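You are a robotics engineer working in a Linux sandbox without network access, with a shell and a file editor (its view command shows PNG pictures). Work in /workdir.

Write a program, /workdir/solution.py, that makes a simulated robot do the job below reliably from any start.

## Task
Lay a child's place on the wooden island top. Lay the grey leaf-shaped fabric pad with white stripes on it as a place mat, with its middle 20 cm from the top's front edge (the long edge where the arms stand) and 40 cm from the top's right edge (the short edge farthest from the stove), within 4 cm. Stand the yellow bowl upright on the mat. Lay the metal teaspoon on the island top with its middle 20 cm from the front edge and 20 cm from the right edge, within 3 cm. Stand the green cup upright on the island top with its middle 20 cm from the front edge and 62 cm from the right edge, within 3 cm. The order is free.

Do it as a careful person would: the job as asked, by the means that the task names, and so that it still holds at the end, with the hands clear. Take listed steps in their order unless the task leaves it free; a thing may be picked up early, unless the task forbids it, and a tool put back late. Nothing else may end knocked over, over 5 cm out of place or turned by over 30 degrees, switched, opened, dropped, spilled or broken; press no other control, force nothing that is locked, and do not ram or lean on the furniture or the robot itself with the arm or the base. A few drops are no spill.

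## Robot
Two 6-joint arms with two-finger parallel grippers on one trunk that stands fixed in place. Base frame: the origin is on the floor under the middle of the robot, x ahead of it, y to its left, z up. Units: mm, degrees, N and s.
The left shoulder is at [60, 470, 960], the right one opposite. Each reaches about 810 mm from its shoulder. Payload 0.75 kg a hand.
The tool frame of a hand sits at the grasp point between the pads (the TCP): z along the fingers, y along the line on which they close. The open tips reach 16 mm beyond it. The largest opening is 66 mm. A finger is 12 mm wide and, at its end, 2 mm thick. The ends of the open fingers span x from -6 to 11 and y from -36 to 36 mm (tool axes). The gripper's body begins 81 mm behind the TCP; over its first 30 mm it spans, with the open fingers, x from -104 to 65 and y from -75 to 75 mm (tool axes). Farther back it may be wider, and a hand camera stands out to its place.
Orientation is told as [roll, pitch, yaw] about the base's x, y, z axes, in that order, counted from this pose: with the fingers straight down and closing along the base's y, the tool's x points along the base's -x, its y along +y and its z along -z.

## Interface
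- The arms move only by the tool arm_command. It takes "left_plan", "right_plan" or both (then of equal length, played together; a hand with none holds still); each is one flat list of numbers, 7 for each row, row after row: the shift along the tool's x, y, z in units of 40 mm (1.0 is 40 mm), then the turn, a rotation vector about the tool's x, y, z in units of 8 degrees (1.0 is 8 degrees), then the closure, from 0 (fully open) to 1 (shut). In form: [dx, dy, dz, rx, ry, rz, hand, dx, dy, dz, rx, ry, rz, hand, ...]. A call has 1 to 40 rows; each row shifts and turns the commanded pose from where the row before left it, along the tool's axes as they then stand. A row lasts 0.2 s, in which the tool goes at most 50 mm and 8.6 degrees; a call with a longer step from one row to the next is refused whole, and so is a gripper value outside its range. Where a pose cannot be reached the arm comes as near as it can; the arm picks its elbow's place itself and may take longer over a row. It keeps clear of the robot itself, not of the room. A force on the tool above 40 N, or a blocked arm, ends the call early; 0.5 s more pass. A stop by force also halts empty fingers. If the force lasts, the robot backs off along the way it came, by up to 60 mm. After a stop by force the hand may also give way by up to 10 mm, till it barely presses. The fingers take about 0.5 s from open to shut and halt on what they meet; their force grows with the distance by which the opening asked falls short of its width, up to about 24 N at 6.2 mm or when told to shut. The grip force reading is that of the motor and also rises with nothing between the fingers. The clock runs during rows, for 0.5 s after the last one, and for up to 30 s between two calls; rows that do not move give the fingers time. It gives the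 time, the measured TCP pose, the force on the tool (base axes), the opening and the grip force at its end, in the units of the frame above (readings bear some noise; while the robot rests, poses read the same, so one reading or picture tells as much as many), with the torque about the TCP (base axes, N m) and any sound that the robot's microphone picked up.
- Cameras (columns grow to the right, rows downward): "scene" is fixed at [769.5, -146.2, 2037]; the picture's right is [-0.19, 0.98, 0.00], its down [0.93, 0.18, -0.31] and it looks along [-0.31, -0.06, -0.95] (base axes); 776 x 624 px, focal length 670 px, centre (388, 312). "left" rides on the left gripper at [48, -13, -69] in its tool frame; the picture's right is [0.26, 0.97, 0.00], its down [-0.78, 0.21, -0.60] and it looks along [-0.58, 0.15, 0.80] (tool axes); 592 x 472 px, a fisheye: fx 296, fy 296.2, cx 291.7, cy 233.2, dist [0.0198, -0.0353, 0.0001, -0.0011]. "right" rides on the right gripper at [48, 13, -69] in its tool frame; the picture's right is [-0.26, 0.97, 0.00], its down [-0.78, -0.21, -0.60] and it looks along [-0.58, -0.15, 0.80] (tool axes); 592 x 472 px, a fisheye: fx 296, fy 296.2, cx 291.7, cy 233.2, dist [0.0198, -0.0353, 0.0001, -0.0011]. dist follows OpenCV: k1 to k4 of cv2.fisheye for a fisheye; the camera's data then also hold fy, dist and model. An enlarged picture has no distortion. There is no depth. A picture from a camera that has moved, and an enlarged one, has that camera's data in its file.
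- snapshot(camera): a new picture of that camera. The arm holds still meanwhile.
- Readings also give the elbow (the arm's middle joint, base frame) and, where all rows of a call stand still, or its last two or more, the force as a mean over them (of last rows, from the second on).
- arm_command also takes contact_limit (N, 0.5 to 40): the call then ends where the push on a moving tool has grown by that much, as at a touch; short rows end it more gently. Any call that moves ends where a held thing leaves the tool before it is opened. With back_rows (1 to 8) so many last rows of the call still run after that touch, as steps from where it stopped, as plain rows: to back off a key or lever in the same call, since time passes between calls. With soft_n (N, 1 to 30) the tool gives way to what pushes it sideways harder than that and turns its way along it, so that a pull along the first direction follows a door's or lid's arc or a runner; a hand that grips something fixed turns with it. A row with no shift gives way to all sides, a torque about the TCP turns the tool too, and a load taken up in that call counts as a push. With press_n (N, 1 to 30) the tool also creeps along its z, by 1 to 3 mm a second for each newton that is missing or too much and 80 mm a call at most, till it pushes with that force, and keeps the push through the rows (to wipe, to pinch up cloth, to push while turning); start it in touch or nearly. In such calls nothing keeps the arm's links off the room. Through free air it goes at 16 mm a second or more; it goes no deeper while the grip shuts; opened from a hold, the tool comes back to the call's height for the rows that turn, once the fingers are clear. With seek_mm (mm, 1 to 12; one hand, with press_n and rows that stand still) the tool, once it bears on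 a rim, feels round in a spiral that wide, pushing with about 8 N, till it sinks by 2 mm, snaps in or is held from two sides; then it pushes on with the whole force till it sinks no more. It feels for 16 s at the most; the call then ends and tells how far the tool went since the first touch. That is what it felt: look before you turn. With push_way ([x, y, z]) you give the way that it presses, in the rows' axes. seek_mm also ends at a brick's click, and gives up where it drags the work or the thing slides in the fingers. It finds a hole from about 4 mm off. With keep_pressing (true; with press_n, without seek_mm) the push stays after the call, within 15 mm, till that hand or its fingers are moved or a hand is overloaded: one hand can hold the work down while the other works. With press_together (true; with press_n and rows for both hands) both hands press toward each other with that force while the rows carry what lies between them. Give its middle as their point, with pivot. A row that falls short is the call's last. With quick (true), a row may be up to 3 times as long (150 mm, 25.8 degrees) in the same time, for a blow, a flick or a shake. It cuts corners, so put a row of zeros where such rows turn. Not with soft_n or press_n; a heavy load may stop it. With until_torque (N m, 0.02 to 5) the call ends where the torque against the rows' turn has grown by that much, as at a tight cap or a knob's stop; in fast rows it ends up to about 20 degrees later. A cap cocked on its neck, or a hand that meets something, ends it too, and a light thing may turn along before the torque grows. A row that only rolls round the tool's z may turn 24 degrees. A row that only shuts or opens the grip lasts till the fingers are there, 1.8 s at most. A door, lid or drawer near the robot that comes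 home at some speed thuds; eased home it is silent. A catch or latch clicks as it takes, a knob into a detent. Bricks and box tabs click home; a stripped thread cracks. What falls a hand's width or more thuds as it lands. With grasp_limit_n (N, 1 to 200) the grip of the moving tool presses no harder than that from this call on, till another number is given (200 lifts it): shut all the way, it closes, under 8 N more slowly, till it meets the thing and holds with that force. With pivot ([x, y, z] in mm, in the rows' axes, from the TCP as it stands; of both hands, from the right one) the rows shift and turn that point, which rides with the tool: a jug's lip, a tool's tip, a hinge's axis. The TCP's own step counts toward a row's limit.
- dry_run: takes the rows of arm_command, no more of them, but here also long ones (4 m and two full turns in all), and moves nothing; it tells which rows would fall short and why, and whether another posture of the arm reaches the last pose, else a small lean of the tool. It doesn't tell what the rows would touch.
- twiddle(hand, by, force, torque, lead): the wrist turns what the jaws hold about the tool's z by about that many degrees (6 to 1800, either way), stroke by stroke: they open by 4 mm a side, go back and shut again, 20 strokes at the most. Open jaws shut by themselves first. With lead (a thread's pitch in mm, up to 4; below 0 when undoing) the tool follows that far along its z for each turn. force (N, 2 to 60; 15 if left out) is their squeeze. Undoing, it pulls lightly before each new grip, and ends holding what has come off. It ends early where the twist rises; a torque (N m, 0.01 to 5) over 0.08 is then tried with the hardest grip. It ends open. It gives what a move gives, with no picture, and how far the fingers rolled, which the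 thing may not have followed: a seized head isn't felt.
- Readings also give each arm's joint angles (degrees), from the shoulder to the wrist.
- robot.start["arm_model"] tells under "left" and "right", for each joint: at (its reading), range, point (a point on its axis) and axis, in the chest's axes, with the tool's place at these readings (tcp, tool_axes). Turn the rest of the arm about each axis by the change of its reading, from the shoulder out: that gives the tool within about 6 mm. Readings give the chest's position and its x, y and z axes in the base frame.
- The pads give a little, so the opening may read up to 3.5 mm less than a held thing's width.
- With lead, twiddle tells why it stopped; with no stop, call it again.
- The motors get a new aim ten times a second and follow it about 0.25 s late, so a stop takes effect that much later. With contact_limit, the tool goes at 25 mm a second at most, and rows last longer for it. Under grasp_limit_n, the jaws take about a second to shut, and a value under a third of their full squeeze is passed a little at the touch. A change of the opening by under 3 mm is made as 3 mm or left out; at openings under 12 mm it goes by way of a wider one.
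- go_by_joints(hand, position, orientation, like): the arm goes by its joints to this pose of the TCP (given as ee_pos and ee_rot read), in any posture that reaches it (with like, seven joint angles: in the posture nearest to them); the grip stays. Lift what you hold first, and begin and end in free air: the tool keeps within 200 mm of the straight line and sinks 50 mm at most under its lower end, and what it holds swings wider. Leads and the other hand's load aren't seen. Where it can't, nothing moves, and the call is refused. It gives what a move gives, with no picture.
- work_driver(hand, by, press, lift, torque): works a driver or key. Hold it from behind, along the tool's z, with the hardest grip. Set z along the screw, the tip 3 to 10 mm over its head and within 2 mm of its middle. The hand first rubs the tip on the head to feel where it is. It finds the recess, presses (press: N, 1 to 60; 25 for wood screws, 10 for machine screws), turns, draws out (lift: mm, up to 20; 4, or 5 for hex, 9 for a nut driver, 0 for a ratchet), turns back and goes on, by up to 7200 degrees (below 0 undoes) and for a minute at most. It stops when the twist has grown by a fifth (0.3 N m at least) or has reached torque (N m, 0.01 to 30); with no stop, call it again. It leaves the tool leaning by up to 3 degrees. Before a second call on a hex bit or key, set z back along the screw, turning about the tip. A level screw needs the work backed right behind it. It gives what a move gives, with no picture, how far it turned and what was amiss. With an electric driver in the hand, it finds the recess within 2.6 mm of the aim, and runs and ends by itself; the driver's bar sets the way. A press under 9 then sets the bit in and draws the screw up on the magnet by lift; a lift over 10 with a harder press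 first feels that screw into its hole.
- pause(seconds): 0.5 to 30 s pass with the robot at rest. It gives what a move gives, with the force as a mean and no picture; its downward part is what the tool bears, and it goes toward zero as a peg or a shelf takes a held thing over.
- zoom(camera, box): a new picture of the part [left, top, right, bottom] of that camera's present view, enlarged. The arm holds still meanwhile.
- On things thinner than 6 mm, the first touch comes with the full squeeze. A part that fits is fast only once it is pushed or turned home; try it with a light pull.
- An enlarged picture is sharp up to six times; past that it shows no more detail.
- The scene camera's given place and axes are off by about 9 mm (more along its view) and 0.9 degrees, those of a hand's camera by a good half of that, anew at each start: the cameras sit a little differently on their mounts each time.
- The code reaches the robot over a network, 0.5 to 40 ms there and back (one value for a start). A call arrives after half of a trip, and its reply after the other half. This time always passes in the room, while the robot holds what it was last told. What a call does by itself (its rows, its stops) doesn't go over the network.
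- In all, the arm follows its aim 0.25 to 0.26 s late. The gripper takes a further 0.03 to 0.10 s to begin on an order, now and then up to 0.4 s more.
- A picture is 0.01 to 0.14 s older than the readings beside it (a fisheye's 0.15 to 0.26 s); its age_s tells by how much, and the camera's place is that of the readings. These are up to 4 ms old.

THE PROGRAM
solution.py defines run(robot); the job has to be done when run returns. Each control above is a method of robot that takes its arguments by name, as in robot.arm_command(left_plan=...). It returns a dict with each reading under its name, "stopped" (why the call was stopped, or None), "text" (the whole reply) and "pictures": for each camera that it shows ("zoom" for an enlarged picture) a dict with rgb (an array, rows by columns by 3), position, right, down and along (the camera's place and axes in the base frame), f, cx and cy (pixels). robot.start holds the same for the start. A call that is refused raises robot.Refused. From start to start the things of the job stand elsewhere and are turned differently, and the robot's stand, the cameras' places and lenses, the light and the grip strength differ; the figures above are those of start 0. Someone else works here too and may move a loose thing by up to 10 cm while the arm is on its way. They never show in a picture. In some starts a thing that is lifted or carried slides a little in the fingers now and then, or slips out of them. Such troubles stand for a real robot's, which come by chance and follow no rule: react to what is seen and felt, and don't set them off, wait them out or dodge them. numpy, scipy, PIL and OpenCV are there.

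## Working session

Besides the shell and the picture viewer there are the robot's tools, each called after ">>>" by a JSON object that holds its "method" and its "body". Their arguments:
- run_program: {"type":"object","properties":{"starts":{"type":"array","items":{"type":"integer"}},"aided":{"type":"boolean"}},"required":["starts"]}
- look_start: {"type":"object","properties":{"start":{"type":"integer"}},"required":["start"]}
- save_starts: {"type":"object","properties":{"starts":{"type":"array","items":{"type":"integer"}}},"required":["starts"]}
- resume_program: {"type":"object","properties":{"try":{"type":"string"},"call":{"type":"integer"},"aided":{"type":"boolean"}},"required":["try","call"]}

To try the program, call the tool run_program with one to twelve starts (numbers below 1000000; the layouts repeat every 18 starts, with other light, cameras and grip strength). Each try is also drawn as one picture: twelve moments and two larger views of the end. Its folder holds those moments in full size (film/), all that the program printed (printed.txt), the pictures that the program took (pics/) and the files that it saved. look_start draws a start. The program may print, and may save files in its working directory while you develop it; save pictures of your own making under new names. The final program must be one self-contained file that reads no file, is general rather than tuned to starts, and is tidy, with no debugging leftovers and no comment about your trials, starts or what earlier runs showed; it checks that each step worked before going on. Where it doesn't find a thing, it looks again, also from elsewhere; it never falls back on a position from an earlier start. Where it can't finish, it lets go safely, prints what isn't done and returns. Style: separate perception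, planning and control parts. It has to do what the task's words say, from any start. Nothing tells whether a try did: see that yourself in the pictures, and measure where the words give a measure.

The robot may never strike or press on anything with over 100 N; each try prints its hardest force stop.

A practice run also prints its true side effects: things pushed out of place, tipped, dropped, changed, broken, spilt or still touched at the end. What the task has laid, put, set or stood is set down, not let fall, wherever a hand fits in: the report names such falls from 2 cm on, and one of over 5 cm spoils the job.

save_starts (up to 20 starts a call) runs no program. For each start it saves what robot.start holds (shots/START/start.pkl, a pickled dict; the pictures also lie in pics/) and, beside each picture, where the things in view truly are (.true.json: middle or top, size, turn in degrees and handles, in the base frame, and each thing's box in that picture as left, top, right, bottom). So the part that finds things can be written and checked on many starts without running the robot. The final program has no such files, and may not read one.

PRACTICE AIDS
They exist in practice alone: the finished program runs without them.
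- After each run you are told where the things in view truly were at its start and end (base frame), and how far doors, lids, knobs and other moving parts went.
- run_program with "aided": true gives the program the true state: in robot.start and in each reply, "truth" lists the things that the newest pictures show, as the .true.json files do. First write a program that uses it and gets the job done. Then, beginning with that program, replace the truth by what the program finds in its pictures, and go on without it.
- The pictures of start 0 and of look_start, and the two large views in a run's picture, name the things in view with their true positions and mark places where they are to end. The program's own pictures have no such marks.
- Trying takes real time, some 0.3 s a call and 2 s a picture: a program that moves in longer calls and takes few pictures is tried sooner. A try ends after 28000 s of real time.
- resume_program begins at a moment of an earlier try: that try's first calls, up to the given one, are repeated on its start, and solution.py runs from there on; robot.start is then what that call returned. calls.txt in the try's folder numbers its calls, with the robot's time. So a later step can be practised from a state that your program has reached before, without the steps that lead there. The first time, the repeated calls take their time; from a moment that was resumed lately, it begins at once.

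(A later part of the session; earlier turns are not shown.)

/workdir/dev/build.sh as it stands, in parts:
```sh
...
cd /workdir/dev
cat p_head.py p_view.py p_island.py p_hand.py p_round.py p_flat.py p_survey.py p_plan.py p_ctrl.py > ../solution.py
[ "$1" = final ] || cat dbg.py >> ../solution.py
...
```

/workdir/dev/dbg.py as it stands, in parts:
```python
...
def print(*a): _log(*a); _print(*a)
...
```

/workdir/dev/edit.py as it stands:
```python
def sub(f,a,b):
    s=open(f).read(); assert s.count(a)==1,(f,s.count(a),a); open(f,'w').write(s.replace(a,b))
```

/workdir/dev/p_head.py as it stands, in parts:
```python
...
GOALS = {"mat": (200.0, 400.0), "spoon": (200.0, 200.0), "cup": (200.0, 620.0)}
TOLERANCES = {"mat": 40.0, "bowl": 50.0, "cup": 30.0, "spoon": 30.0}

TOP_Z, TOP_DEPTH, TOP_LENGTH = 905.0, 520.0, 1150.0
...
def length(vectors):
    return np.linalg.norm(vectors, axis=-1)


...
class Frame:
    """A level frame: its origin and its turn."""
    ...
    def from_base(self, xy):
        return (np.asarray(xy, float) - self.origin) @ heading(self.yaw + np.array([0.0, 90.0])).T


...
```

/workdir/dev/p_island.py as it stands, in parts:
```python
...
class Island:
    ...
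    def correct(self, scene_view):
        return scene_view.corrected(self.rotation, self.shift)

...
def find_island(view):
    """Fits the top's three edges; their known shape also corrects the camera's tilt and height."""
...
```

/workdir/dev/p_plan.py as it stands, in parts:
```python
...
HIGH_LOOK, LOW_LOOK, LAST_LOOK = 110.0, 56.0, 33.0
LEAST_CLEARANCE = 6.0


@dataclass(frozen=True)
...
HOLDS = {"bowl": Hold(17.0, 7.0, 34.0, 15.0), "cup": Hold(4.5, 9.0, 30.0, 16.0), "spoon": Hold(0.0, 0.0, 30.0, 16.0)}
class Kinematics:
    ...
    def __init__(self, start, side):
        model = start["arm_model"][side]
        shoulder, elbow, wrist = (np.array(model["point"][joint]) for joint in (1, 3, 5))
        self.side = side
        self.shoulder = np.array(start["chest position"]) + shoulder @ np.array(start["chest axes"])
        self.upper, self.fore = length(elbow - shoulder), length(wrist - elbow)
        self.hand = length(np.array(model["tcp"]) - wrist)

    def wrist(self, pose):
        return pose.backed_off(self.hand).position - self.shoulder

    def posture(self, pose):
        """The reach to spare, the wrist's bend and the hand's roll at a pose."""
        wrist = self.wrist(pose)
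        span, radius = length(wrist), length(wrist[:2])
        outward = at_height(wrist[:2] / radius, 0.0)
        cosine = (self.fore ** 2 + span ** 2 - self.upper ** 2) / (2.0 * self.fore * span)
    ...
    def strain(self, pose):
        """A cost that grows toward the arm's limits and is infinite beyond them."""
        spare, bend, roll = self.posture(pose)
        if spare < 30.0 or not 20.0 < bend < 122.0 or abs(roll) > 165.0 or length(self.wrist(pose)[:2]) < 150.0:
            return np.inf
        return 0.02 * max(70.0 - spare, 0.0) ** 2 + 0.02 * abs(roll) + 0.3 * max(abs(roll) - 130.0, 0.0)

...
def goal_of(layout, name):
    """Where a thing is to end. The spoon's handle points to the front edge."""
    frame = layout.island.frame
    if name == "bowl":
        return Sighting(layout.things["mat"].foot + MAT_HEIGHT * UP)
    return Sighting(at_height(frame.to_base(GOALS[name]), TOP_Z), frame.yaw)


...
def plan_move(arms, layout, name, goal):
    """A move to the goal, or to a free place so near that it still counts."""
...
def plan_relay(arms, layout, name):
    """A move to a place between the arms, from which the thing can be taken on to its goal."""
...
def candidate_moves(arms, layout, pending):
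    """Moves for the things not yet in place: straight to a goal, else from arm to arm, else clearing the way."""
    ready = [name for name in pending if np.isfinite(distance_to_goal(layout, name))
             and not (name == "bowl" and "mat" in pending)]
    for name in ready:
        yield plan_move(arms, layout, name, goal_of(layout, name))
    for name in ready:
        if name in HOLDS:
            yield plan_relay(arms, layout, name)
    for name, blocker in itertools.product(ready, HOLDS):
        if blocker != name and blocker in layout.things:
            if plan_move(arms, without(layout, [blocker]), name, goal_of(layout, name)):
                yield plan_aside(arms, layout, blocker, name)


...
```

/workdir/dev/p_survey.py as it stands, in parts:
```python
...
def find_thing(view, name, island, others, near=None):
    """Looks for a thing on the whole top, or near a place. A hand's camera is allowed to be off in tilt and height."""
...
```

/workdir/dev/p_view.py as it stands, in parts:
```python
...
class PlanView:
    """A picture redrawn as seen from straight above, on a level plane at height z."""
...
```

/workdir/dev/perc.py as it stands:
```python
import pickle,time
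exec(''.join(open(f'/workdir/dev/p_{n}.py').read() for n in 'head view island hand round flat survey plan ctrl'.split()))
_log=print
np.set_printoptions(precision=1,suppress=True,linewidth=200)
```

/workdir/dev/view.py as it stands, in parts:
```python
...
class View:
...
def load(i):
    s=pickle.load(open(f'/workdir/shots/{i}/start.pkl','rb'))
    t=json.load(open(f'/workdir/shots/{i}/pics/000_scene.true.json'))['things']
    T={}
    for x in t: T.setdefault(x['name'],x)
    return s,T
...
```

```bash
cd /workdir && cat dev/t_force.py dev/t_plan.py dev/t_plan2.py; grep -h "^MOVE" runs/011_start*/log.txt | sed -e 's/grasp.*post//' 
```

```text
import sys,re,os
exec(open('/workdir/dev/perc.py').read()); from view import load
def vec(s): return np.array([float(x) for x in re.split(r'[ ,]+',s.strip())])
st=load(0)[0]; K={s[0]:Kinematics(st,s) for s in('left','right')}; D=[]
for d in sys.argv[1:]:
    f=d+'/log.txt' if os.path.exists(d+'/log.txt') else d+'/printed.txt'
    for l in open(f):
        m=re.match(r'  \.(\d+) t(\S+) (\w) (\S*) n\d+ \[([^\]]*)\] \[([^\]]*)\] F\[([^\]]*)\]',l)
        if m:
            p=Pose(vec(m[5]),Rotation.from_euler('xyz',vec(m[6]),degrees=True).as_matrix()@TOOL_DOWN)
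            D.append((K[m[3]].posture(p)[0],length(vec(m[7]))))
D=np.array(D)
for a,b in zip([0,15,25,35,50,70,100,150],[15,25,35,50,70,100,150,400]):
    s=D[(D[:,0]>=a)&(D[:,0]<b),1]
    if len(s): print(a,b,len(s),np.percentile(s,[50,90,100]))
exec(open('perc.py').read())
from view import load
TN={'mat':'pot holder','bowl':'toddler bowl','cup':'toddler cup','spoon':'teaspoon'}
def layout_of(i):
    s,T=load(i);c=np.array(T['island top']['top'][:2])-(260,400)
    cl=CL[5]-(300,-440)+c
    th={n:Sighting(at_height(np.array(T[TN[n]]['centre'][:2])-((13,0) if n=='mat' else 0),TOP_Z),90. if n=='spoon' else 0.) for n in TN}
    return [Kinematics(s,h) for h in('left','right')],Layout(Island(Frame(c),np.eye(3),np.zeros(3)),th,cl[cl[:,0]>c[0]+60])
CL=pickle.load(open('clutter.pkl','rb'))
def simulate(arms,L,verbose=True):
    out=[]
    for k in range(9):
        pend=[n for n in TOLERANCES if distance_to_goal(L,n)>.5*TOLERANCES[n]]
        if not pend: return True,out
        t=time.time();m=next_move(arms,L,pend)
        if not m: return False,out+['STUCK '+str(pend)]
        th=L.things[m.name];R=m.release.axes@m.grasp.axes.T;a=[a for a in arms if a.side==m.side][0]
        pts=standing_up(obstacle_points(L,m.name),TOP_Z+MAT_HEIGHT)
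        out.append(f"{m.name}/{m.side[0]} sp{a.posture(m.grasp)[0]:.0f},{a.posture(m.release)[0]:.0f} tilt{np.degrees(np.arccos(-m.grasp.axes[2,2])):.0f} sw{bearing(R[:,0]):.0f} cl{hand_clearance(m.grasp,m.opening,pts):.0f},{hand_clearance(m.release,m.opening,pts):.0f} {time.time()-t:.0f}s")
        L.things[m.name]=Sighting(m.release.position+R@(th.foot-m.grasp.position),th.yaw+(bearing(R[:,0]) if m.name=='spoon' else 0))
    return False,out
if __name__=='__main__':
    s,_=load(0);k=Kinematics(s,'left');P=Pose(np.array(s['left_ee_pos']),Rotation.from_euler('xyz',s['left_ee_rot'],degrees=True).as_matrix()@TOOL_DOWN);print(k.posture(P),k.park(),k._fold(*k._unfold(P)).position)
    for i in range(18): print(i,*simulate(*layout_of(i))[1],sep=' | ')
import sys; from t_plan import *
from multiprocessing import Pool
def one(seed):
    rng=np.random.default_rng(seed); arms,L=layout_of(seed%18); who=['mat','bowl','cup','spoon','bowl','cup'][seed//18%6]; out=[]; done=False; tt=0
    for k in range(10):
        pend=[n for n in TOLERANCES if distance_to_goal(L,n)>.5*TOLERANCES[n]]
        if not pend: return seed,True,out,tt
        t=time.process_time();m=next_move(arms,L,pend);tt=max(tt,time.process_time()-t)
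        if not m: return seed,False,out+['STUCK '+str(pend)+str({n:L.island.frame.from_base(s.xy).round() for n,s in L.things.items()})],tt
        th=L.things[m.name]
        if m.name==who and not done:
            done=True
            for _ in range(50):
                new=replace(th,foot=th.foot+at_height(rng.uniform(50,100)*heading(rng.uniform(0,360)),0.),yaw=th.yaw+(rng.uniform(-20,20) if who=='spoon' else 0))
                pts=obstacle_points(L,who)
                if thing_clearance(who,new,pts)>3 and L.island.inside(surface_points(who,new)[:,:2]).min()>0 and (who=='mat' or length(new.xy-L.things['mat'].xy)>MAT_RADIUS): L.things[who]=new; out.append(f'*{who}{L.island.frame.from_base(new.xy).round()}'); break
            continue
        R=m.release.axes@m.grasp.axes.T
        out.append(f"{m.name}/{m.side[0]}")
        L.things[m.name]=Sighting(m.release.position+R@(th.foot-m.grasp.position),th.yaw+(bearing(R[:,0]) if m.name=='spoon' else 0))
    return seed,False,out,tt
if __name__=='__main__':
    R=Pool().map(one,range(int(sys.argv[1])),1)
    for s,ok,out,tt in R:
        if not ok: print(s%18,*out)
    print(Counter((ok,len(out)) for s,ok,out,tt in R),'slowest',max(r[3] for r in R))
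MOVE mat right  [array([176.,  36., -15.]), array([90., 45., 10.])]
MOVE bowl left  [array([231.,  53., -10.]), array([70., 62., 75.])]
MOVE cup left  [array([258.,  73.,  -2.]), array([118.,  79., -10.])]
MOVE cup left  [array([213.,  74.,  -3.]), array([118.,  79., -10.])]
MOVE spoon right  [array([258.,  62., -50.]), array([109.,  74.,  36.])]
MOVE mat right  [array([144.,  62., -11.]), array([74., 70.,  9.])]
MOVE bowl right  [array([71., 50., 61.]), array([152.,  40.,  23.])]
MOVE spoon right  [array([318.,  61., -68.]), array([148.,  69.,  26.])]
MOVE bowl left  [array([128.,  69.,  13.]), array([103.,  76.,  -1.])]
MOVE bowl right  [array([ 86.,  70., -27.]), array([123.,  63., -49.])]
MOVE cup left  [array([107.,  82.,  -6.]), array([89., 79., 61.])]
MOVE mat right  [array([172.,  48., -12.]), array([89., 57.,  9.])]
MOVE bowl left  [array([225.,  38., -10.]), array([63., 54., 61.])]
MOVE cup left  [array([169.,  76.,  -5.]), array([90., 82., 18.])]
MOVE spoon right  [array([220.,  64., -43.]), array([125.,  72.,  31.])]
MOVE spoon right  [array([230.,  63., -53.]), array([125.,  72.,  31.])]
MOVE mat right  [array([136.,  51., -12.]), array([75., 59., 10.])]
MOVE spoon right  [array([237.,  63., -64.]), array([106.,  74.,  22.])]
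MOVE spoon right  [array([170.,  67., -17.]), array([103.,  74.,  23.])]
MOVE bowl left  [array([105.,  71.,  15.]), array([106.,  69.,  20.])]
MOVE bowl right  [array([97., 61., 68.]), array([81., 69., 45.])]
MOVE cup left  [array([262.,  44.,  -5.]), array([102.,  53.,   3.])]
MOVE mat right  [array([152.,  38., -15.]), array([82., 47., 11.])]
MOVE cup left  [array([ 78.,  71., -28.]), array([ 87.,  70., -37.])]
MOVE cup left  [array([ 72.,  72., -23.]), array([ 87.,  70., -32.])]
MOVE spoon right  [array([202.,  65., -54.]), array([78., 78., 27.])]
MOVE spoon right  [array([115.,  61.,  30.]), array([125.,  60.,  32.])]
MOVE bowl left  [array([174.,  64.,  13.]), array([114.,  72.,   6.])]
MOVE bowl right  [array([74., 48., 52.]), array([88., 48., 23.])]
MOVE mat right  [array([171.,  36., -15.]), array([83., 46., 10.])]
MOVE bowl left  [array([231.,  56.,  28.]), array([73., 66., 82.])]
MOVE cup left  [array([234.,  73.,  10.]), array([105.,  81.,   7.])]
MOVE spoon right  [array([197.,  65., -41.]), array([96., 75., 35.])]
MOVE mat right  [array([142.,  39., -14.]), array([71., 48., 11.])]
MOVE bowl right  [array([40., 55., 53.]), array([104.,  46.,  22.])]
MOVE cup left  [array([145.,  66., -22.]), array([85., 70.,  7.])]
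MOVE spoon right  [array([218.,  64., -58.]), array([81., 78., 27.])]
MOVE mat right  [array([152.,  50., -11.]), array([76., 59.,  9.])]
MOVE bowl left  [array([176.,  38.,   3.]), array([49., 56., 61.])]
MOVE cup left  [array([129.,  92., -30.]), array([92., 85., 59.])]
MOVE spoon right  [array([228.,  63., -42.]), array([122.,  72.,  31.])]
```

```bash
cd /workdir && sed -n '/MOVE bowl/,/MOVE cup/p' runs/011_start7/log.txt | cut -c1-220
```

```text
MOVE bowl right grasp [395.3  78.8 944.4] z[ 3.6  3.7 -8.6] release [ 508.6 -115.   962.3] z[ 3.6  3.7 -8.6] post [array([40., 55., 53.]), array([104.,  46.,  22.])]
  .19 t45.5 r _follow2<travel<approach n14 [339.6, 16.2, 1090.8] [16.5, -24.5, 8.3] F[-10.2, -18.3, -9.2] w66.0 g0.1 
    lag [-5.1 -0.  -9.2] r 465 h 312
  .20 right holder[516,-42,914]t89y89 bowl[390,150,928]t0y90 teaspoon[348,-270,912]t0y90 cup[454,269,948]t0y-163
  see bowl hand [395.8 141.2 902.8] yaw0 lean[-3.2 -2.2] sup1.00
  .21 t48.2 r _follow2<approach n10 [371.4, 57.4, 984.4] [16.8, -24.6, 8.1] F[-4.3, -7.9, 1.7] w66.0 g0.1 
    lag [-4.  -0.9 -8.1] r 516 h 204
  .22 right holder[516,-42,914]t89y89 bowl[390,150,928]t0y90 teaspoon[348,-270,912]t0y90 cup[454,269,948]t0y-163
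  see bowl hand [390.5 147.2 901.5] yaw0 lean[-3.5 -3.6] sup0.83
  .23 t50.8 r _follow2<steer<approach n9 [391.7, 84.3, 970.0] [16.8, -24.7, 8.1] F[-14.4, -26.6, -6.6] w34.0 g0.2 
    lag [ -2.7  -1.1 -11.2] r 549 h 193
  .24 right holder[516,-42,914]t89y89 bowl[390,150,928]t0y90 teaspoon[348,-270,912]t0y90 cup[454,269,948]t0y-163
  see bowl hand [391.8 147.1 901.7] yaw0 lean[-3.6 -3. ] sup0.70
  .25 t52.9 r _follow2<steer<take n7 [398.0, 91.2, 956.5] [16.8, -24.7, 8.1] F[-14.9, -27.5, -6.0] w34.0 g0.0 
    lag [ -1.9  -1.4 -11.5] r 558 h 180
  .26 t54.6 r _follow2<steer<take n6 [401.2, 95.4, 944.9] [16.6, -24.6, 8.1] F[-14.6, -25.4, -4.7] w34.0 g0.0 
    lag [ -2.9  -2.7 -11.3] r 565 h 168
  .27 t55.5 r grip<take n1 [401.8, 96.2, 944.4] [16.9, -24.8, 8.1] F[0.4, 2.7, 3.4] w1.9 g32.7 
  .28 t56.2 r grip<take n1 [401.8, 96.2, 944.4] [16.9, -24.8, 8.1] F[1.4, 4.0, 5.2] w1.9 g32.8 
  .29 t58.6 r _follow2<transport n9 [402.4, 96.2, 972.9] [16.7, -24.6, 7.8] F[-14.8, -28.7, -7.8] w1.9 g33.2 
    lag [ -1.7  -1.9 -12.5] r 565 h 197
  .30 right holder[516,-42,914]t89y89 bowl[394,150,959]t5y86 teaspoon[348,-270,912]t0y90 cup[454,269,948]t0y-163
HELD bowl [388.8 149.7 933.4] [391.2 157.  928.8] yaw0 lean[ 3.1 -4.3] sup0.46 1.9
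  .31 t60.4 r _follow2<transport n6 [407.8, 79.8, 953.4] [14.7, -23.2, 8.8] F[18.2, 33.0, 3.6] w1.9 g32.8 
    lag [ -3.4  -0.2 -39. ] r 553 h 204
  .32 right holder[516,-42,914]t89y89 bowl[399,134,938]t4y86 teaspoon[348,-270,912]t0y90 cup[454,269,948]t0y-163
HELD bowl [393.2 131.8 912.3] [397.1 140.7 906.3] yaw0 lean[ 2.6 -2.5] sup0.46 1.9
  .33 t62.5 r _follow2<transport n7 [417.4, 64.7, 976.1] [14.6, -23.0, 8.9] F[2.8, 6.7, -6.9] w1.9 g32.9 
    lag [ -3.3   0.8 -41.7] r 544 h 229
  .34 right holder[516,-42,914]t89y89 bowl[408,119,961]t4y86 teaspoon[348,-270,912]t0y90 cup[454,269,948]t0y-163
HELD bowl [402.6 116.6 935. ] [404.5 124.1 929.9] yaw0 lean[ 1.8 -1.9] sup0.46 1.9
  .35 t64.6 r _follow2<transport n7 [438.3, 33.3, 988.3] [15.1, -23.0, 8.7] F[19.0, 28.2, 5.0] w1.9 g33.1 
    lag [ -1.3   1.7 -35.2] r 528 h 235
  .36 right holder[516,-42,914]t89y89 bowl[430,87,974]t4y86 teaspoon[348,-270,912]t0y90 cup[454,269,948]t0y-163
HELD bowl [423.5  85.5 947.6] [426.1  91.6 943. ] yaw0 lean[ 2.2 -1.5] sup0.46 1.9
  .37 t66.7 r _follow2<transport n7 [457.5, 1.5, 987.0] [15.3, -23.0, 8.6] F[18.5, 24.9, 3.1] w1.9 g33.6 
    lag [ -1.    2.2 -32.3] r 514 h 231
  .38 right holder[516,-42,914]t89y89 bowl[449,56,973]t5y85 teaspoon[348,-270,912]t0y90 cup[454,269,948]t0y-163
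HELD bowl [442.7  53.9 946.5] [444.   61.7 942.3] yaw0 lean[ 1.2 -2.6] sup0.46 1.9
  .39 t69.1 r _follow2<transport n9 [486.3, -47.1, 986.3] [15.6, -22.8, 8.5] F[19.2, 20.9, 3.0] w1.9 g33.1 
    lag [ -0.5   2.1 -29.6] r 497 h 227
  .40 right holder[516,-42,914]t89y89 bowl[479,7,973]t5y85 teaspoon[348,-270,912]t0y90 cup[454,269,948]t0y-163
HELD bowl [471.3   5.4 946. ] [473.1  10.9 943.3] yaw0 lean[ 0.5 -1.9] sup0.50 1.9
  .41 t71.6 r _follow2<transport n9 [515.0, -95.4, 982.9] [16.0, -22.7, 8.3] F[20.8, 16.8, 1.7] w1.9 g33.2 
    lag [ -0.1   2.3 -28.4] r 487 h 223
  .42 right holder[516,-42,914]t89y89 bowl[508,-41,971]t5y85 teaspoon[348,-270,912]t0y90 cup[454,269,948]t0y-163
HELD bowl [499.9 -42.6 943. ] None 1.9
  .43 t73.7 r _follow2<steer<transport n7 [514.6, -98.0, 970.8] [16.0, -22.7, 8.3] F[20.1, 15.8, 1.6] w1.9 g33.1 
    lag [ -0.7   1.9 -26. ] r 486 h 208
  .44 t75.7 r _follow2<touch_down<let_go n7 [514.8, -99.4, 957.2] [16.5, -23.4, 8.0] F[16.1, 13.7, 3.3] w1.8 g33.0 
    lag [-0.5  0.5 10. ] r 486 h 159
  .45 t77.2 r _follow2<touch_down<let_go n5 [516.2, -99.1, 956.2] [17.3, -24.4, 7.7] F[12.1, 9.8, 9.1] w1.9 g32.7 
    lag [ 0.9  0.8 10. ] r 486 h 158
  .46 t78.7 r _follow2<touch_down<let_go n5 [516.2, -99.0, 956.2] [17.4, -24.6, 7.6] F[13.1, 10.8, 9.8] w1.9 g32.6 
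    lag [ 0.9  0.9 10. ] r 486 h 158
  .47 t79.8 r _follow2<let_go n3 [516.2, -99.0, 956.2] [17.4, -24.6, 7.6] F[4.8, 4.5, 3.5] w1.9 g33.1 
    lag [0.9 0.9 7. ] r 486 h 161
  .48 t80.8 r grip<let_go n1 [514.5, -99.7, 955.3] [17.1, -24.0, 7.8] F[0.6, 0.8, -0.4] w33.8 g0.1 
  .49 t81.5 r grip<let_go n1 [514.5, -99.7, 955.3] [17.1, -24.0, 7.8] F[1.1, 0.6, 0.5] w33.8 g0.1 
  .50 t83.4 r _follow2<rise<park n7 [495.9, -117.5, 991.8] [16.5, -23.1, 8.0] F[16.5, 14.3, 1.0] w33.8 g0.1 
    lag [ 0.5  3.  -5.5] r 457 h 209
  .51 t85.3 r _follow2<rise<park n7 [476.9, -134.2, 1089.6] [16.1, -22.5, 8.6] F[0.5, 1.4, -7.9] w33.8 g0.0 
    lag [  0.7   6.1 -10.4] r 430 h 312
  .52 t89.1 r _follow2<travel<park n16 [141.3, -216.1, 1130.3] [-0.9, 2.0, 71.9] F[3.9, 12.4, 7.9] w65.9 g0.0 
    lag [ 1.1  6.6 10.3] r 260 h 360
  .53 scene holder[517,-43,914]t92y89 bowl[512,-44,945]t6y85 teaspoon[348,-270,912]t0y90 cup[454,269,948]t0y-163
  see mat scene [501.  -42.6 905. ] yaw0 lean[0. 0.] sup0.82
  see bowl scene [512.2 -45.8 923. ] yaw0 lean[0. 0.] sup1.00
  see cup scene [451.2 270.5 905. ] yaw0 lean[-0.  0.] sup1.00
  see spoon scene [ 346.3 -270.   905. ] yaw91 lean[0. 0.] sup0.77
MOVE cup left grasp [443.5 241.7 981. ] z[ 2.4  0.2 -9.7] release [477.6 158.4 981. ] z[ 2.1 -1.1 -9.7] post [array([145.,  66., -22.]), array([85., 70.,  7.])]
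```

```bash
cd /workdir && for d in runs/011_start* runs/009_start* runs/010*; do echo $d; f=$d/log.txt; [ -f $f ] || f=$d/printed.txt; grep -h "one: the mat" $d/printed.txt; grep -h "see mat scene" $f | awk '{printf "%s ", $0}' | sed -e 's/see mat scene//g; s/yaw0 lean\[0. 0.\]//g' | tr -s ' ' | cut -c1-260; echo; done; cat dev/view.py dev/perc.py
```

```text
runs/011_start10
Done: the mat is 13 mm from its goal.
 [ 484.8 -146.3 905. ] sup0.85 [458.9 -7.8 905. ] sup0.83 [447.2 8.9 905. ] sup0.59 [447.4 8.9 905. ] sup0.57 [455. -6.3 905. ] sup0.59 [458.5 3.5 905. ] sup0.58 

runs/011_start11
Done: the mat is 9 mm from its goal.
 [ 468.7 -248.9 905. ] sup0.88 [449.2 -88. 905. ] sup0.83 [449.2 -88.1 905. ] sup0.86 [451.1 -83.5 905. ] sup0.84 [443.1 -92.6 905. ] sup0.72 [445.9 -93.5 905. ] sup0.55 [ 449.6 -101.1 905. ] sup0.55 

runs/011_start12
Done: the mat is 6 mm from its goal.
 [ 447.4 -197.3 905. ] sup0.81 [447.2 -55.3 905. ] sup0.85 [451.6 -39.6 905. ] sup0.62 [449.7 -43.4 905. ] sup0.63 [449.7 -43.4 905. ] sup0.63 [452.9 -49.8 905. ] sup0.63 

runs/011_start13
Done: the mat is 5 mm from its goal.
 [ 521.4 -247.6 905. ] sup0.81 [498.3 -97.4 905. ] sup0.81 [498.2 -87.9 905. ] sup0.80 [500.8 -89.5 905. ] sup0.81 [496. -91.8 905. ] sup0.72 [503.1 -92.2 905. ] sup0.79 [500. -94.9 905. ] sup0.79 

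runs/011_start14
Done: the mat is 3 mm from its goal.
 [ 525. -204.3 905. ] sup0.88 [491.4 -73.9 905. ] sup0.88 [491.3 -73.9 905. ] sup0.88 [509.2 -45.9 905. ] sup0.88 [506.5 -52.4 905. ] sup0.88 [500.9 -48.4 905. ] sup0.87 [507.4 -51.3 905. ] sup0.81 [501.9 -45. 905. ] sup0.83 

runs/011_start4
Done: the mat is 10 mm from its goal.
 [ 463.9 -150.8 905. ] sup0.82 [442. -4. 905.] sup0.82 [456.3 0.1 905. ] sup0.53 [460.4 4.2 905. ] sup0.53 [447.2 7.8 905. ] sup0.53 

runs/011_start7
Done: the mat is 3 mm from its goal.
 [ 536.7 -204.6 905. ] sup0.83 [494.4 -61.9 905. ] sup0.85 [501. -42.6 905. ] sup0.82 [509.3 -48. 905. ] sup0.82 [506.2 -49.1 905. ] sup0.82 

runs/011_start9
Done: the mat is 8 mm from its goal.
 [ 476.6 -201.3 905. ] sup0.81 [461.4 -62.8 905. ] sup0.82 [454.5 -48.7 905. ] sup0.77 [457.4 -45.1 905. ] sup0.77 [462.8 -52.1 905. ] sup0.74 

runs/009_start2
Done: the mat is 5 mm from its goal.
 [ 470.4 -251.6 905. ] sup0.87 [447.8 -93.1 905. ] sup0.90 [447.7 -93. 905. ] sup0.92 [446.3 -87.8 905. ] sup0.89 [458.6 -95.6 905. ] sup0.80 [450.5 -91.8 905. ] sup0.92 [459.3 -89.6 905. ] sup0.92 

runs/009_start4
Done: the mat is 10 mm from its goal.
 [ 463.9 -150.8 905. ] sup0.82 [443. -4.3 905. ] sup0.78 [456. -0.8 905. ] sup0.78 [456.6 -1. 905. ] sup0.80 [456.6 -0.5 905. ] sup0.78 [456.9 -0.6 905. ] sup0.82 [456.9 -0.8 905. ] sup0.78 [456.6 -0.8 905. ] sup0.79 [456.9 -0.5 905. ] sup0.79 [456.9 -1.1 905.

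runs/009_start5
Done: the mat is 10 mm from its goal.
 [ 521.4 -210. 905. ] sup0.91 [511.6 -45.3 905. ] sup0.92 [512.6 -51.2 905. ] sup0.91 [505.8 -41.5 905. ] sup0.90 [507.2 -53.7 905. ] sup0.83 [501.6 -41. 905. ] sup0.65 

runs/009_start6
Done: the mat is 7 mm from its goal.
 [ 486.7 -195.5 905. ] sup0.84 [453.7 -59.4 905. ] sup0.84 [442.7 -54.4 905. ] sup0.55 [453.2 -59.5 905. ] sup0.56 [453.2 -59.4 905. ] sup0.55 [455.7 -60.2 905. ] sup0.55 [458. -49.4 905. ] sup0.55 

runs/009_start7
Done: the mat is 4 mm from its goal.
 [ 536.7 -204.6 905. ] sup0.83 [ 536.6 -204.5 905. ] sup0.82 [493.8 -64.3 905. ] sup0.82 [493.9 -64.3 905. ] sup0.82 [501.6 -44.4 905. ] sup0.83 [509.1 -48.2 905. ] sup0.82 [506.7 -48.5 905. ] sup0.83 

runs/009_start8
Done: the mat is 4 mm from its goal.
 [ 470.5 -159.6 905. ] sup0.74 [450.8 7.8 905. ] sup0.75 [453.2 17. 905. ] sup0.55 [453.4 12.4 905. ] sup0.57 [449.9 11.7 905. ] sup0.56 

runs/010_start4

import cv2, numpy as np, pickle, json
from scipy.spatial.transform import Rotation
class View:
    def __init__(self, pic):
        self.rgb = np.ascontiguousarray(pic["rgb"])
        self.origin = np.array(pic["position"], float)
        axes = np.array([pic["right"], pic["down"], pic["along"]], float)
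        u, _, vt = np.linalg.svd(axes)
        self.axes = u @ vt
        self.focal = np.array([pic["f"], pic.get("fy", pic["f"])], float)
        self.centre = np.array([pic["cx"], pic["cy"]], float)
        self.dist = np.array(pic["dist"], float) if pic.get("model") == "fisheye" else None
    def _bend(self, t):
        return t * np.polyval([*self.dist[::-1], 1.0], t * t)
    def project(self, pts):
        q = (np.asarray(pts, float) - self.origin) @ self.axes.T
        if self.dist is None:
            return q[..., :2] / np.maximum(q[..., 2:], 1e-6) * self.focal + self.centre
        r = np.maximum(np.hypot(q[..., 0], q[..., 1]), 1e-9)
        t = np.minimum(np.arctan2(r, q[..., 2]), 1.4)
        return q[..., :2] * (self._bend(t) / r)[..., None] * self.focal + self.centre
    def rays(self, px):
        q = (np.asarray(px, float) - self.centre) / self.focal
        r = np.maximum(np.hypot(q[..., 0], q[..., 1]), 1e-9)
        if self.dist is None: t = np.arctan(r)
        else:
            grid = np.linspace(0, 1.4, 200); t = np.interp(r, self._bend(grid), grid)
        return np.concatenate([q * (np.sin(t) / r)[..., None], np.cos(t)[..., None]], -1) @ self.axes
    def on_plane(self, px, z):
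        d = self.rays(px)
        return (self.origin + d * ((z - self.origin[2]) / d[..., 2:]))[..., :2]
def load(i):
    s=pickle.load(open(f'/workdir/shots/{i}/start.pkl','rb'))
    t=json.load(open(f'/workdir/shots/{i}/pics/000_scene.true.json'))['things']
    T={}
    for x in t: T.setdefault(x['name'],x)
    return s,T
def ortho(v,x0,x1,y0,y1,z,res):
    X,Y=np.meshgrid(np.arange(x0,x1,res),np.arange(y0,y1,res),indexing='ij')
    px=v.project(np.stack([X,Y,np.full_like(X,z,dtype=float)],-1)).astype(np.float32)
    return cv2.remap(v.rgb,px[...,0],px[...,1],cv2.INTER_LINEAR)
import pickle,time
exec(''.join(open(f'/workdir/dev/p_{n}.py').read() for n in 'head view island hand round flat survey plan ctrl'.split()))
_log=print
np.set_printoptions(precision=1,suppress=True,linewidth=200)
```

```bash
cd /workdir && ls shots | head -50; python3 - <<'E'
import json,glob
for i in range(18):
    fs=glob.glob(f'/workdir/shots/{i}/pics/*scene*.true.json')
    if not fs: continue
    T=json.load(open(fs[0]))
    T=T if isinstance(T,list) else T.get('things',T)
    print(i,[(t['name'],t.get('centre',t.get('top')),t.get('yaw'),t.get('size')) for t in T if t['name'] in('pot holder','island top')],[(t['yaw']) for t in T if t['name']=='teaspoon'])
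E
```

```text
0
1
10
11
12
13
14
15
16
17
18
19
2
20
21
22
23
24
25
26
27
28
29
3
30
31
32
33
34
35
36
37
38
39
4
40
41
42
43
44
45
46
47
48
49
5
50
51
52
53
0 [('pot holder', [540.0, -250.0, 914.0], 90.0, [232.0, 18.0, 255.0]), ('island top', [560.0, -90.0, 905.0], 90.0, [720.0, 440.0])] [90.0]
1 [('pot holder', [541.0, -199.0, 914.0], 90.0, [232.0, 18.0, 255.0]), ('island top', [560.0, -40.0, 905.0], 90.0, [720.0, 440.0])] [90.0]
2 [('pot holder', [490.0, -250.0, 914.0], 90.0, [232.0, 18.0, 255.0]), ('island top', [510.0, -90.0, 905.0], 90.0, [720.0, 440.0])] [90.0]
3 [('pot holder', [490.0, -200.0, 914.0], 90.0, [232.0, 18.0, 255.0]), ('island top', [510.0, -40.0, 905.0], 90.0, [720.0, 440.0])] [90.0]
4 [('pot holder', [490.0, -150.0, 914.0], 90.0, [232.0, 18.0, 255.0]), ('island top', [510.0, 10.0, 905.0], 90.0, [720.0, 440.0])] [90.0]
5 [('pot holder', [540.0, -200.0, 914.0], 90.0, [232.0, 18.0, 255.0]), ('island top', [560.0, -40.0, 905.0], 90.0, [720.0, 440.0])] [90.0]
6 [('pot holder', [491.0, -199.0, 914.0], 90.0, [232.0, 18.0, 255.0]), ('island top', [510.0, -40.0, 905.0], 90.0, [720.0, 440.0])] [90.0]
7 [('pot holder', [540.0, -200.0, 914.0], 90.0, [232.0, 18.0, 255.0]), ('island top', [560.0, -40.0, 905.0], 90.0, [720.0, 440.0])] [90.0]
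8 [('pot holder', [490.0, -150.0, 914.0], 90.0, [232.0, 18.0, 255.0]), ('island top', [510.0, 10.0, 905.0], 90.0, [720.0, 440.0])] [90.0]
9 [('pot holder', [490.0, -200.0, 914.0], 90.0, [232.0, 18.0, 255.0]), ('island top', [510.0, -40.0, 905.0], 90.0, [720.0, 440.0])] [90.0]
10 [('pot holder', [491.0, -149.0, 914.0], 90.0, [232.0, 18.0, 255.0]), ('island top', [510.0, 10.0, 905.0], 90.0, [720.0, 440.0])] [90.0]
11 [('pot holder', [491.0, -249.0, 914.0], 90.0, [232.0, 18.0, 255.0]), ('island top', [510.0, -90.0, 905.0], 90.0, [720.0, 440.0])] [90.0]
12 [('pot holder', [490.0, -200.0, 914.0], 90.0, [232.0, 18.0, 255.0]), ('island top', [510.0, -40.0, 905.0], 90.0, [720.0, 440.0])] [90.0]
13 [('pot holder', [541.0, -249.0, 914.0], 90.0, [232.0, 18.0, 255.0]), ('island top', [560.0, -90.0, 905.0], 90.0, [720.0, 440.0])] [90.0]
14 [('pot holder', [541.0, -199.0, 914.0], 90.0, [232.0, 18.0, 255.0]), ('island top', [560.0, -40.0, 905.0], 90.0, [720.0, 440.0])] [90.0]
15 [('pot holder', [491.0, -199.0, 914.0], 90.0, [232.0, 18.0, 255.0]), ('island top', [510.0, -40.0, 905.0], 90.0, [720.0, 440.0])] [90.0]
16 [('pot holder', [490.0, -150.0, 914.0], 90.0, [232.0, 18.0, 255.0]), ('island top', [510.0, 10.0, 905.0], 90.0, [720.0, 440.0])] [90.0]
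17 [('pot holder', [490.0, -200.0, 914.0], 90.0, [232.0, 18.0, 255.0]), ('island top', [510.0, -40.0, 905.0], 90.0, [720.0, 440.0])] [90.0]
```

```bash
cd /workdir/dev && cat > t_loop.py <<'E'
exec(open('perc.py').read())
from view import load
ims=[]
for i in (0,4,7,11,20,25,33,47):
    s,T=load(i); v=View(s['pictures']['scene']); isl=find_island(v); v=isl.correct(v)
    m=find_thing(v,'mat',isl,{})
    p=PlanView(v,Frame(m.xy),(-160,160),(-160,160),TOP_Z+8,1.0)
    ims.append(p.rgb.astype(np.uint8))
    print(i,isl.frame.from_base(m.xy), np.array(T['pot holder']['centre'][:2])-(np.array(T['island top']['top'][:2])-(260,400)))
cv2.imwrite('/tmp/loop.png',np.vstack([np.hstack(ims[:4]),np.hstack(ims[4:])])[...,::-1])
E
python3 t_loop.py
```

```text
0 [228.5 240.7] [240. 240.]
4 [231.5 237.2] [240. 240.]
7 [226.7 239.1] [240. 240.]
11 [229.2 237.7] [241. 241.]
20 [225.6 241.1] [240. 240.]
25 [227.8 240.1] [240. 240.]
33 [228.3 242.5] [240. 240.]
47 [228.4 239.4] [240. 240.]
```

View /tmp/loop.png

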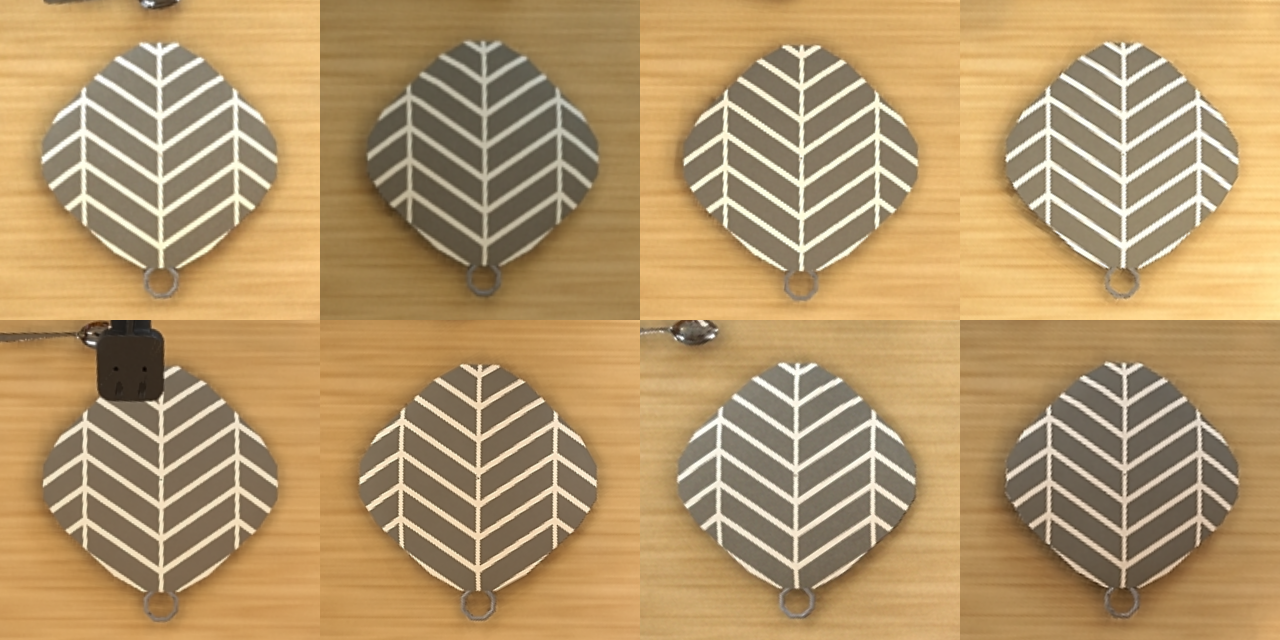

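```bash
cd /workdir/dev && cp -r /workdir/dev /workdir/dev_bak_011 && cat > /tmp/e1.py <<'E'
from edit import sub
sub('p_head.py','''TOLERANCES = {"mat": 40.0, "bowl": 50.0, "cup": 30.0, "spoon": 30.0}''',
'''# The mat's tolerance is a centimetre short of the task's, as its hanging loop makes its middle that uncertain.
TOLERANCES = {"mat": 30.0, "bowl": 50.0, "cup": 30.0, "spoon": 30.0}''')
# two tiers of reach
sub('p_plan.py','''LEAST_CLEARANCE = 6.0
''','''LEAST_CLEARANCE = 6.0
EASY_SPARE, LEAST_SPARE = 50.0, 30.0
''')
sub('p_plan.py','''        self.hand = length(np.array(model["tcp"]) - wrist)

''','''        self.hand = length(np.array(model["tcp"]) - wrist)
        self.least_spare = LEAST_SPARE

    def at_ease(self):
        """The same arm kept farther from full stretch, where its joints' friction tells most."""
        other = copy.copy(self)
        other.least_spare = EASY_SPARE
        return other

''')
sub('p_plan.py','''        if spare < 30.0 or not 20.0 < bend < 122.0 or abs(roll) > 165.0 or length(self.wrist(pose)[:2]) < 150.0:
            return np.inf
''','''        cramped = length(self.wrist(pose)[:2]) < 150.0
        if cramped or spare < self.least_spare or not 20.0 < bend < 122.0 or abs(roll) > 165.0:
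            return np.inf
''')
sub('p_plan.py','''    for name in ready:
        yield plan_move(arms, layout, name, goal_of(layout, name))
    for name in ready:
        if name in HOLDS:
            yield plan_relay(arms, layout, name)
''','''    for usable in ([arm.at_ease() for arm in arms], arms):
        yield from (plan_move(usable, layout, name, goal_of(layout, name)) for name in ready)
        yield from (plan_relay(usable, layout, name) for name in ready if name in HOLDS)
''')
E
PYTHONPATH=. python3 /tmp/e1.py && time python3 t_plan.py
```

```text
(np.float64(11.940371938935641), np.float64(114.33091045561399), np.float64(-61.83508238333361)) Pose(position=array([ 140.2,  222.6, 1120. ]), axes=array([[-0.3,  1. ,  0. ],
       [ 1. ,  0.3,  0. ],
       [ 0. ,  0. , -1. ]])) [ 287.4   43.1 1100.7]
0 | mat/r sp132,71 tilt20 sw0 cl100,85 0s | cup/l sp246,95 tilt26 sw0 cl32,44 1s | spoon/r sp219,104 tilt0 sw-90 cl100,100 0s | bowl/l sp152,102 tilt17 sw-0 cl78,85 1s | bowl/r sp86,77 tilt17 sw0 cl79,93 0s
1 | mat/r sp147,76 tilt30 sw0 cl100,72 0s | spoon/r sp224,84 tilt0 sw-90 cl100,100 0s | bowl/l sp89,90 tilt17 sw0 cl78,100 1s | bowl/r sp80,87 tilt31 sw-0 cl100,100 0s | cup/l sp83,84 tilt14 sw-45 cl50,78 0s
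2 | mat/r sp174,106 tilt20 sw0 cl100,90 0s | spoon/r sp270,147 tilt0 sw-90 cl100,100 2s | bowl/l sp112,92 tilt17 sw0 cl46,100 3s | bowl/r sp100,95 tilt17 sw0 cl100,83 0s | cup/l sp249,84 tilt5 sw0 cl50,84 0s
3 | mat/r sp151,72 tilt20 sw0 cl100,100 0s | bowl/l sp305,73 tilt31 sw15 cl44,100 0s | cup/l sp111,97 tilt5 sw0 cl49,87 0s | spoon/r sp315,125 tilt0 sw-90 cl100,61 0s
4 | mat/r sp161,73 tilt30 sw-0 cl100,83 0s | bowl/l sp229,79 tilt17 sw-45 cl34,100 0s | cup/l sp225,95 tilt5 sw0 cl58,63 0s | spoon/r sp200,100 tilt0 sw-90 cl43,61 0s
5 | mat/r sp148,76 tilt30 sw0 cl100,96 0s | cup/l sp202,92 tilt14 sw-30 cl41,42 1s | spoon/r sp227,84 tilt0 sw-90 cl100,100 0s | bowl/l sp147,90 tilt17 sw0 cl77,100 1s | bowl/r sp80,87 tilt31 sw-0 cl89,100 0s
6 | mat/r sp150,72 tilt20 sw0 cl100,74 0s | bowl/l sp225,73 tilt31 sw-45 cl39,100 0s | cup/l sp162,97 tilt5 sw-0 cl31,87 0s | spoon/r sp284,126 tilt0 sw-90 cl100,61 0s
7 | mat/r sp148,76 tilt30 sw0 cl100,82 0s | cup/l sp93,79 tilt14 sw60 cl33,40 1s | spoon/r sp220,84 tilt0 sw-90 cl100,100 0s | bowl/l sp130,90 tilt17 sw0 cl76,100 1s | bowl/r sp80,87 tilt31 sw-0 cl89,100 0s
8 | mat/r sp161,73 tilt30 sw0 cl100,87 0s | bowl/l sp209,79 tilt17 sw-60 cl46,100 0s | cup/l sp221,94 tilt5 sw0 cl56,63 0s | spoon/r sp270,99 tilt0 sw-90 cl100,61 0s
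9 | mat/r sp151,72 tilt20 sw0 cl100,63 0s | bowl/l sp190,73 tilt31 sw-45 cl38,100 0s | cup/l sp178,97 tilt5 sw-45 cl38,87 0s | spoon/r sp234,125 tilt0 sw-90 cl45,61 0s
10 | mat/r sp160,73 tilt30 sw0 cl100,87 0s | bowl/l sp243,79 tilt17 sw-45 cl39,100 0s | cup/l sp249,105 tilt5 sw0 cl67,79 0s | spoon/r sp251,100 tilt0 sw-90 cl100,61 0s
11 | mat/r sp173,106 tilt20 sw0 cl100,95 0s | bowl/r sp75,153 tilt31 sw-0 cl100,100 0s | cup/l sp127,88 tilt14 sw-30 cl35,78 0s | spoon/r sp317,147 tilt0 sw-90 cl100,61 0s
12 | mat/r sp151,72 tilt20 sw0 cl100,76 0s | bowl/l sp231,73 tilt31 sw-45 cl33,100 0s | cup/l sp201,105 tilt5 sw-0 cl35,91 0s | spoon/r sp222,125 tilt0 sw-90 cl34,61 0s
13 | mat/r sp131,71 tilt20 sw0 cl100,73 0s | spoon/r sp235,104 tilt0 sw-90 cl100,100 0s | bowl/l sp99,101 tilt17 sw-15 cl37,93 1s | bowl/r sp86,77 tilt17 sw0 cl100,93 0s | cup/l sp257,100 tilt26 sw0 cl76,75 0s
14 | mat/r sp147,76 tilt30 sw0 cl100,100 0s | cup/l sp78,93 tilt14 sw0 cl42,33 1s | spoon/r sp206,84 tilt0 sw-90 cl100,100 0s | bowl/l sp150,90 tilt17 sw0 cl58,100 1s | bowl/r sp80,87 tilt31 sw-0 cl89,100 0s
15 | mat/r sp150,72 tilt20 sw0 cl100,81 0s | bowl/l sp178,73 tilt31 sw-75 cl43,100 0s | cup/l sp242,97 tilt5 sw0 cl54,87 0s | spoon/r sp268,126 tilt0 sw-90 cl100,61 0s
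16 | mat/r sp161,73 tilt30 sw0 cl100,80 0s | bowl/l sp241,79 tilt17 sw-30 cl38,100 0s | cup/l sp178,95 tilt5 sw-0 cl41,63 0s | spoon/r sp228,100 tilt0 sw-90 cl65,61 0s
17 | mat/r sp151,72 tilt20 sw0 cl100,83 0s | bowl/l sp212,73 tilt31 sw-60 cl43,100 0s | cup/l sp207,97 tilt5 sw-30 cl37,87 0s | spoon/r sp196,125 tilt0 sw-90 cl33,61 0s
real	0m27.942s
user	0m27.678s
sys	0m0.111s
```

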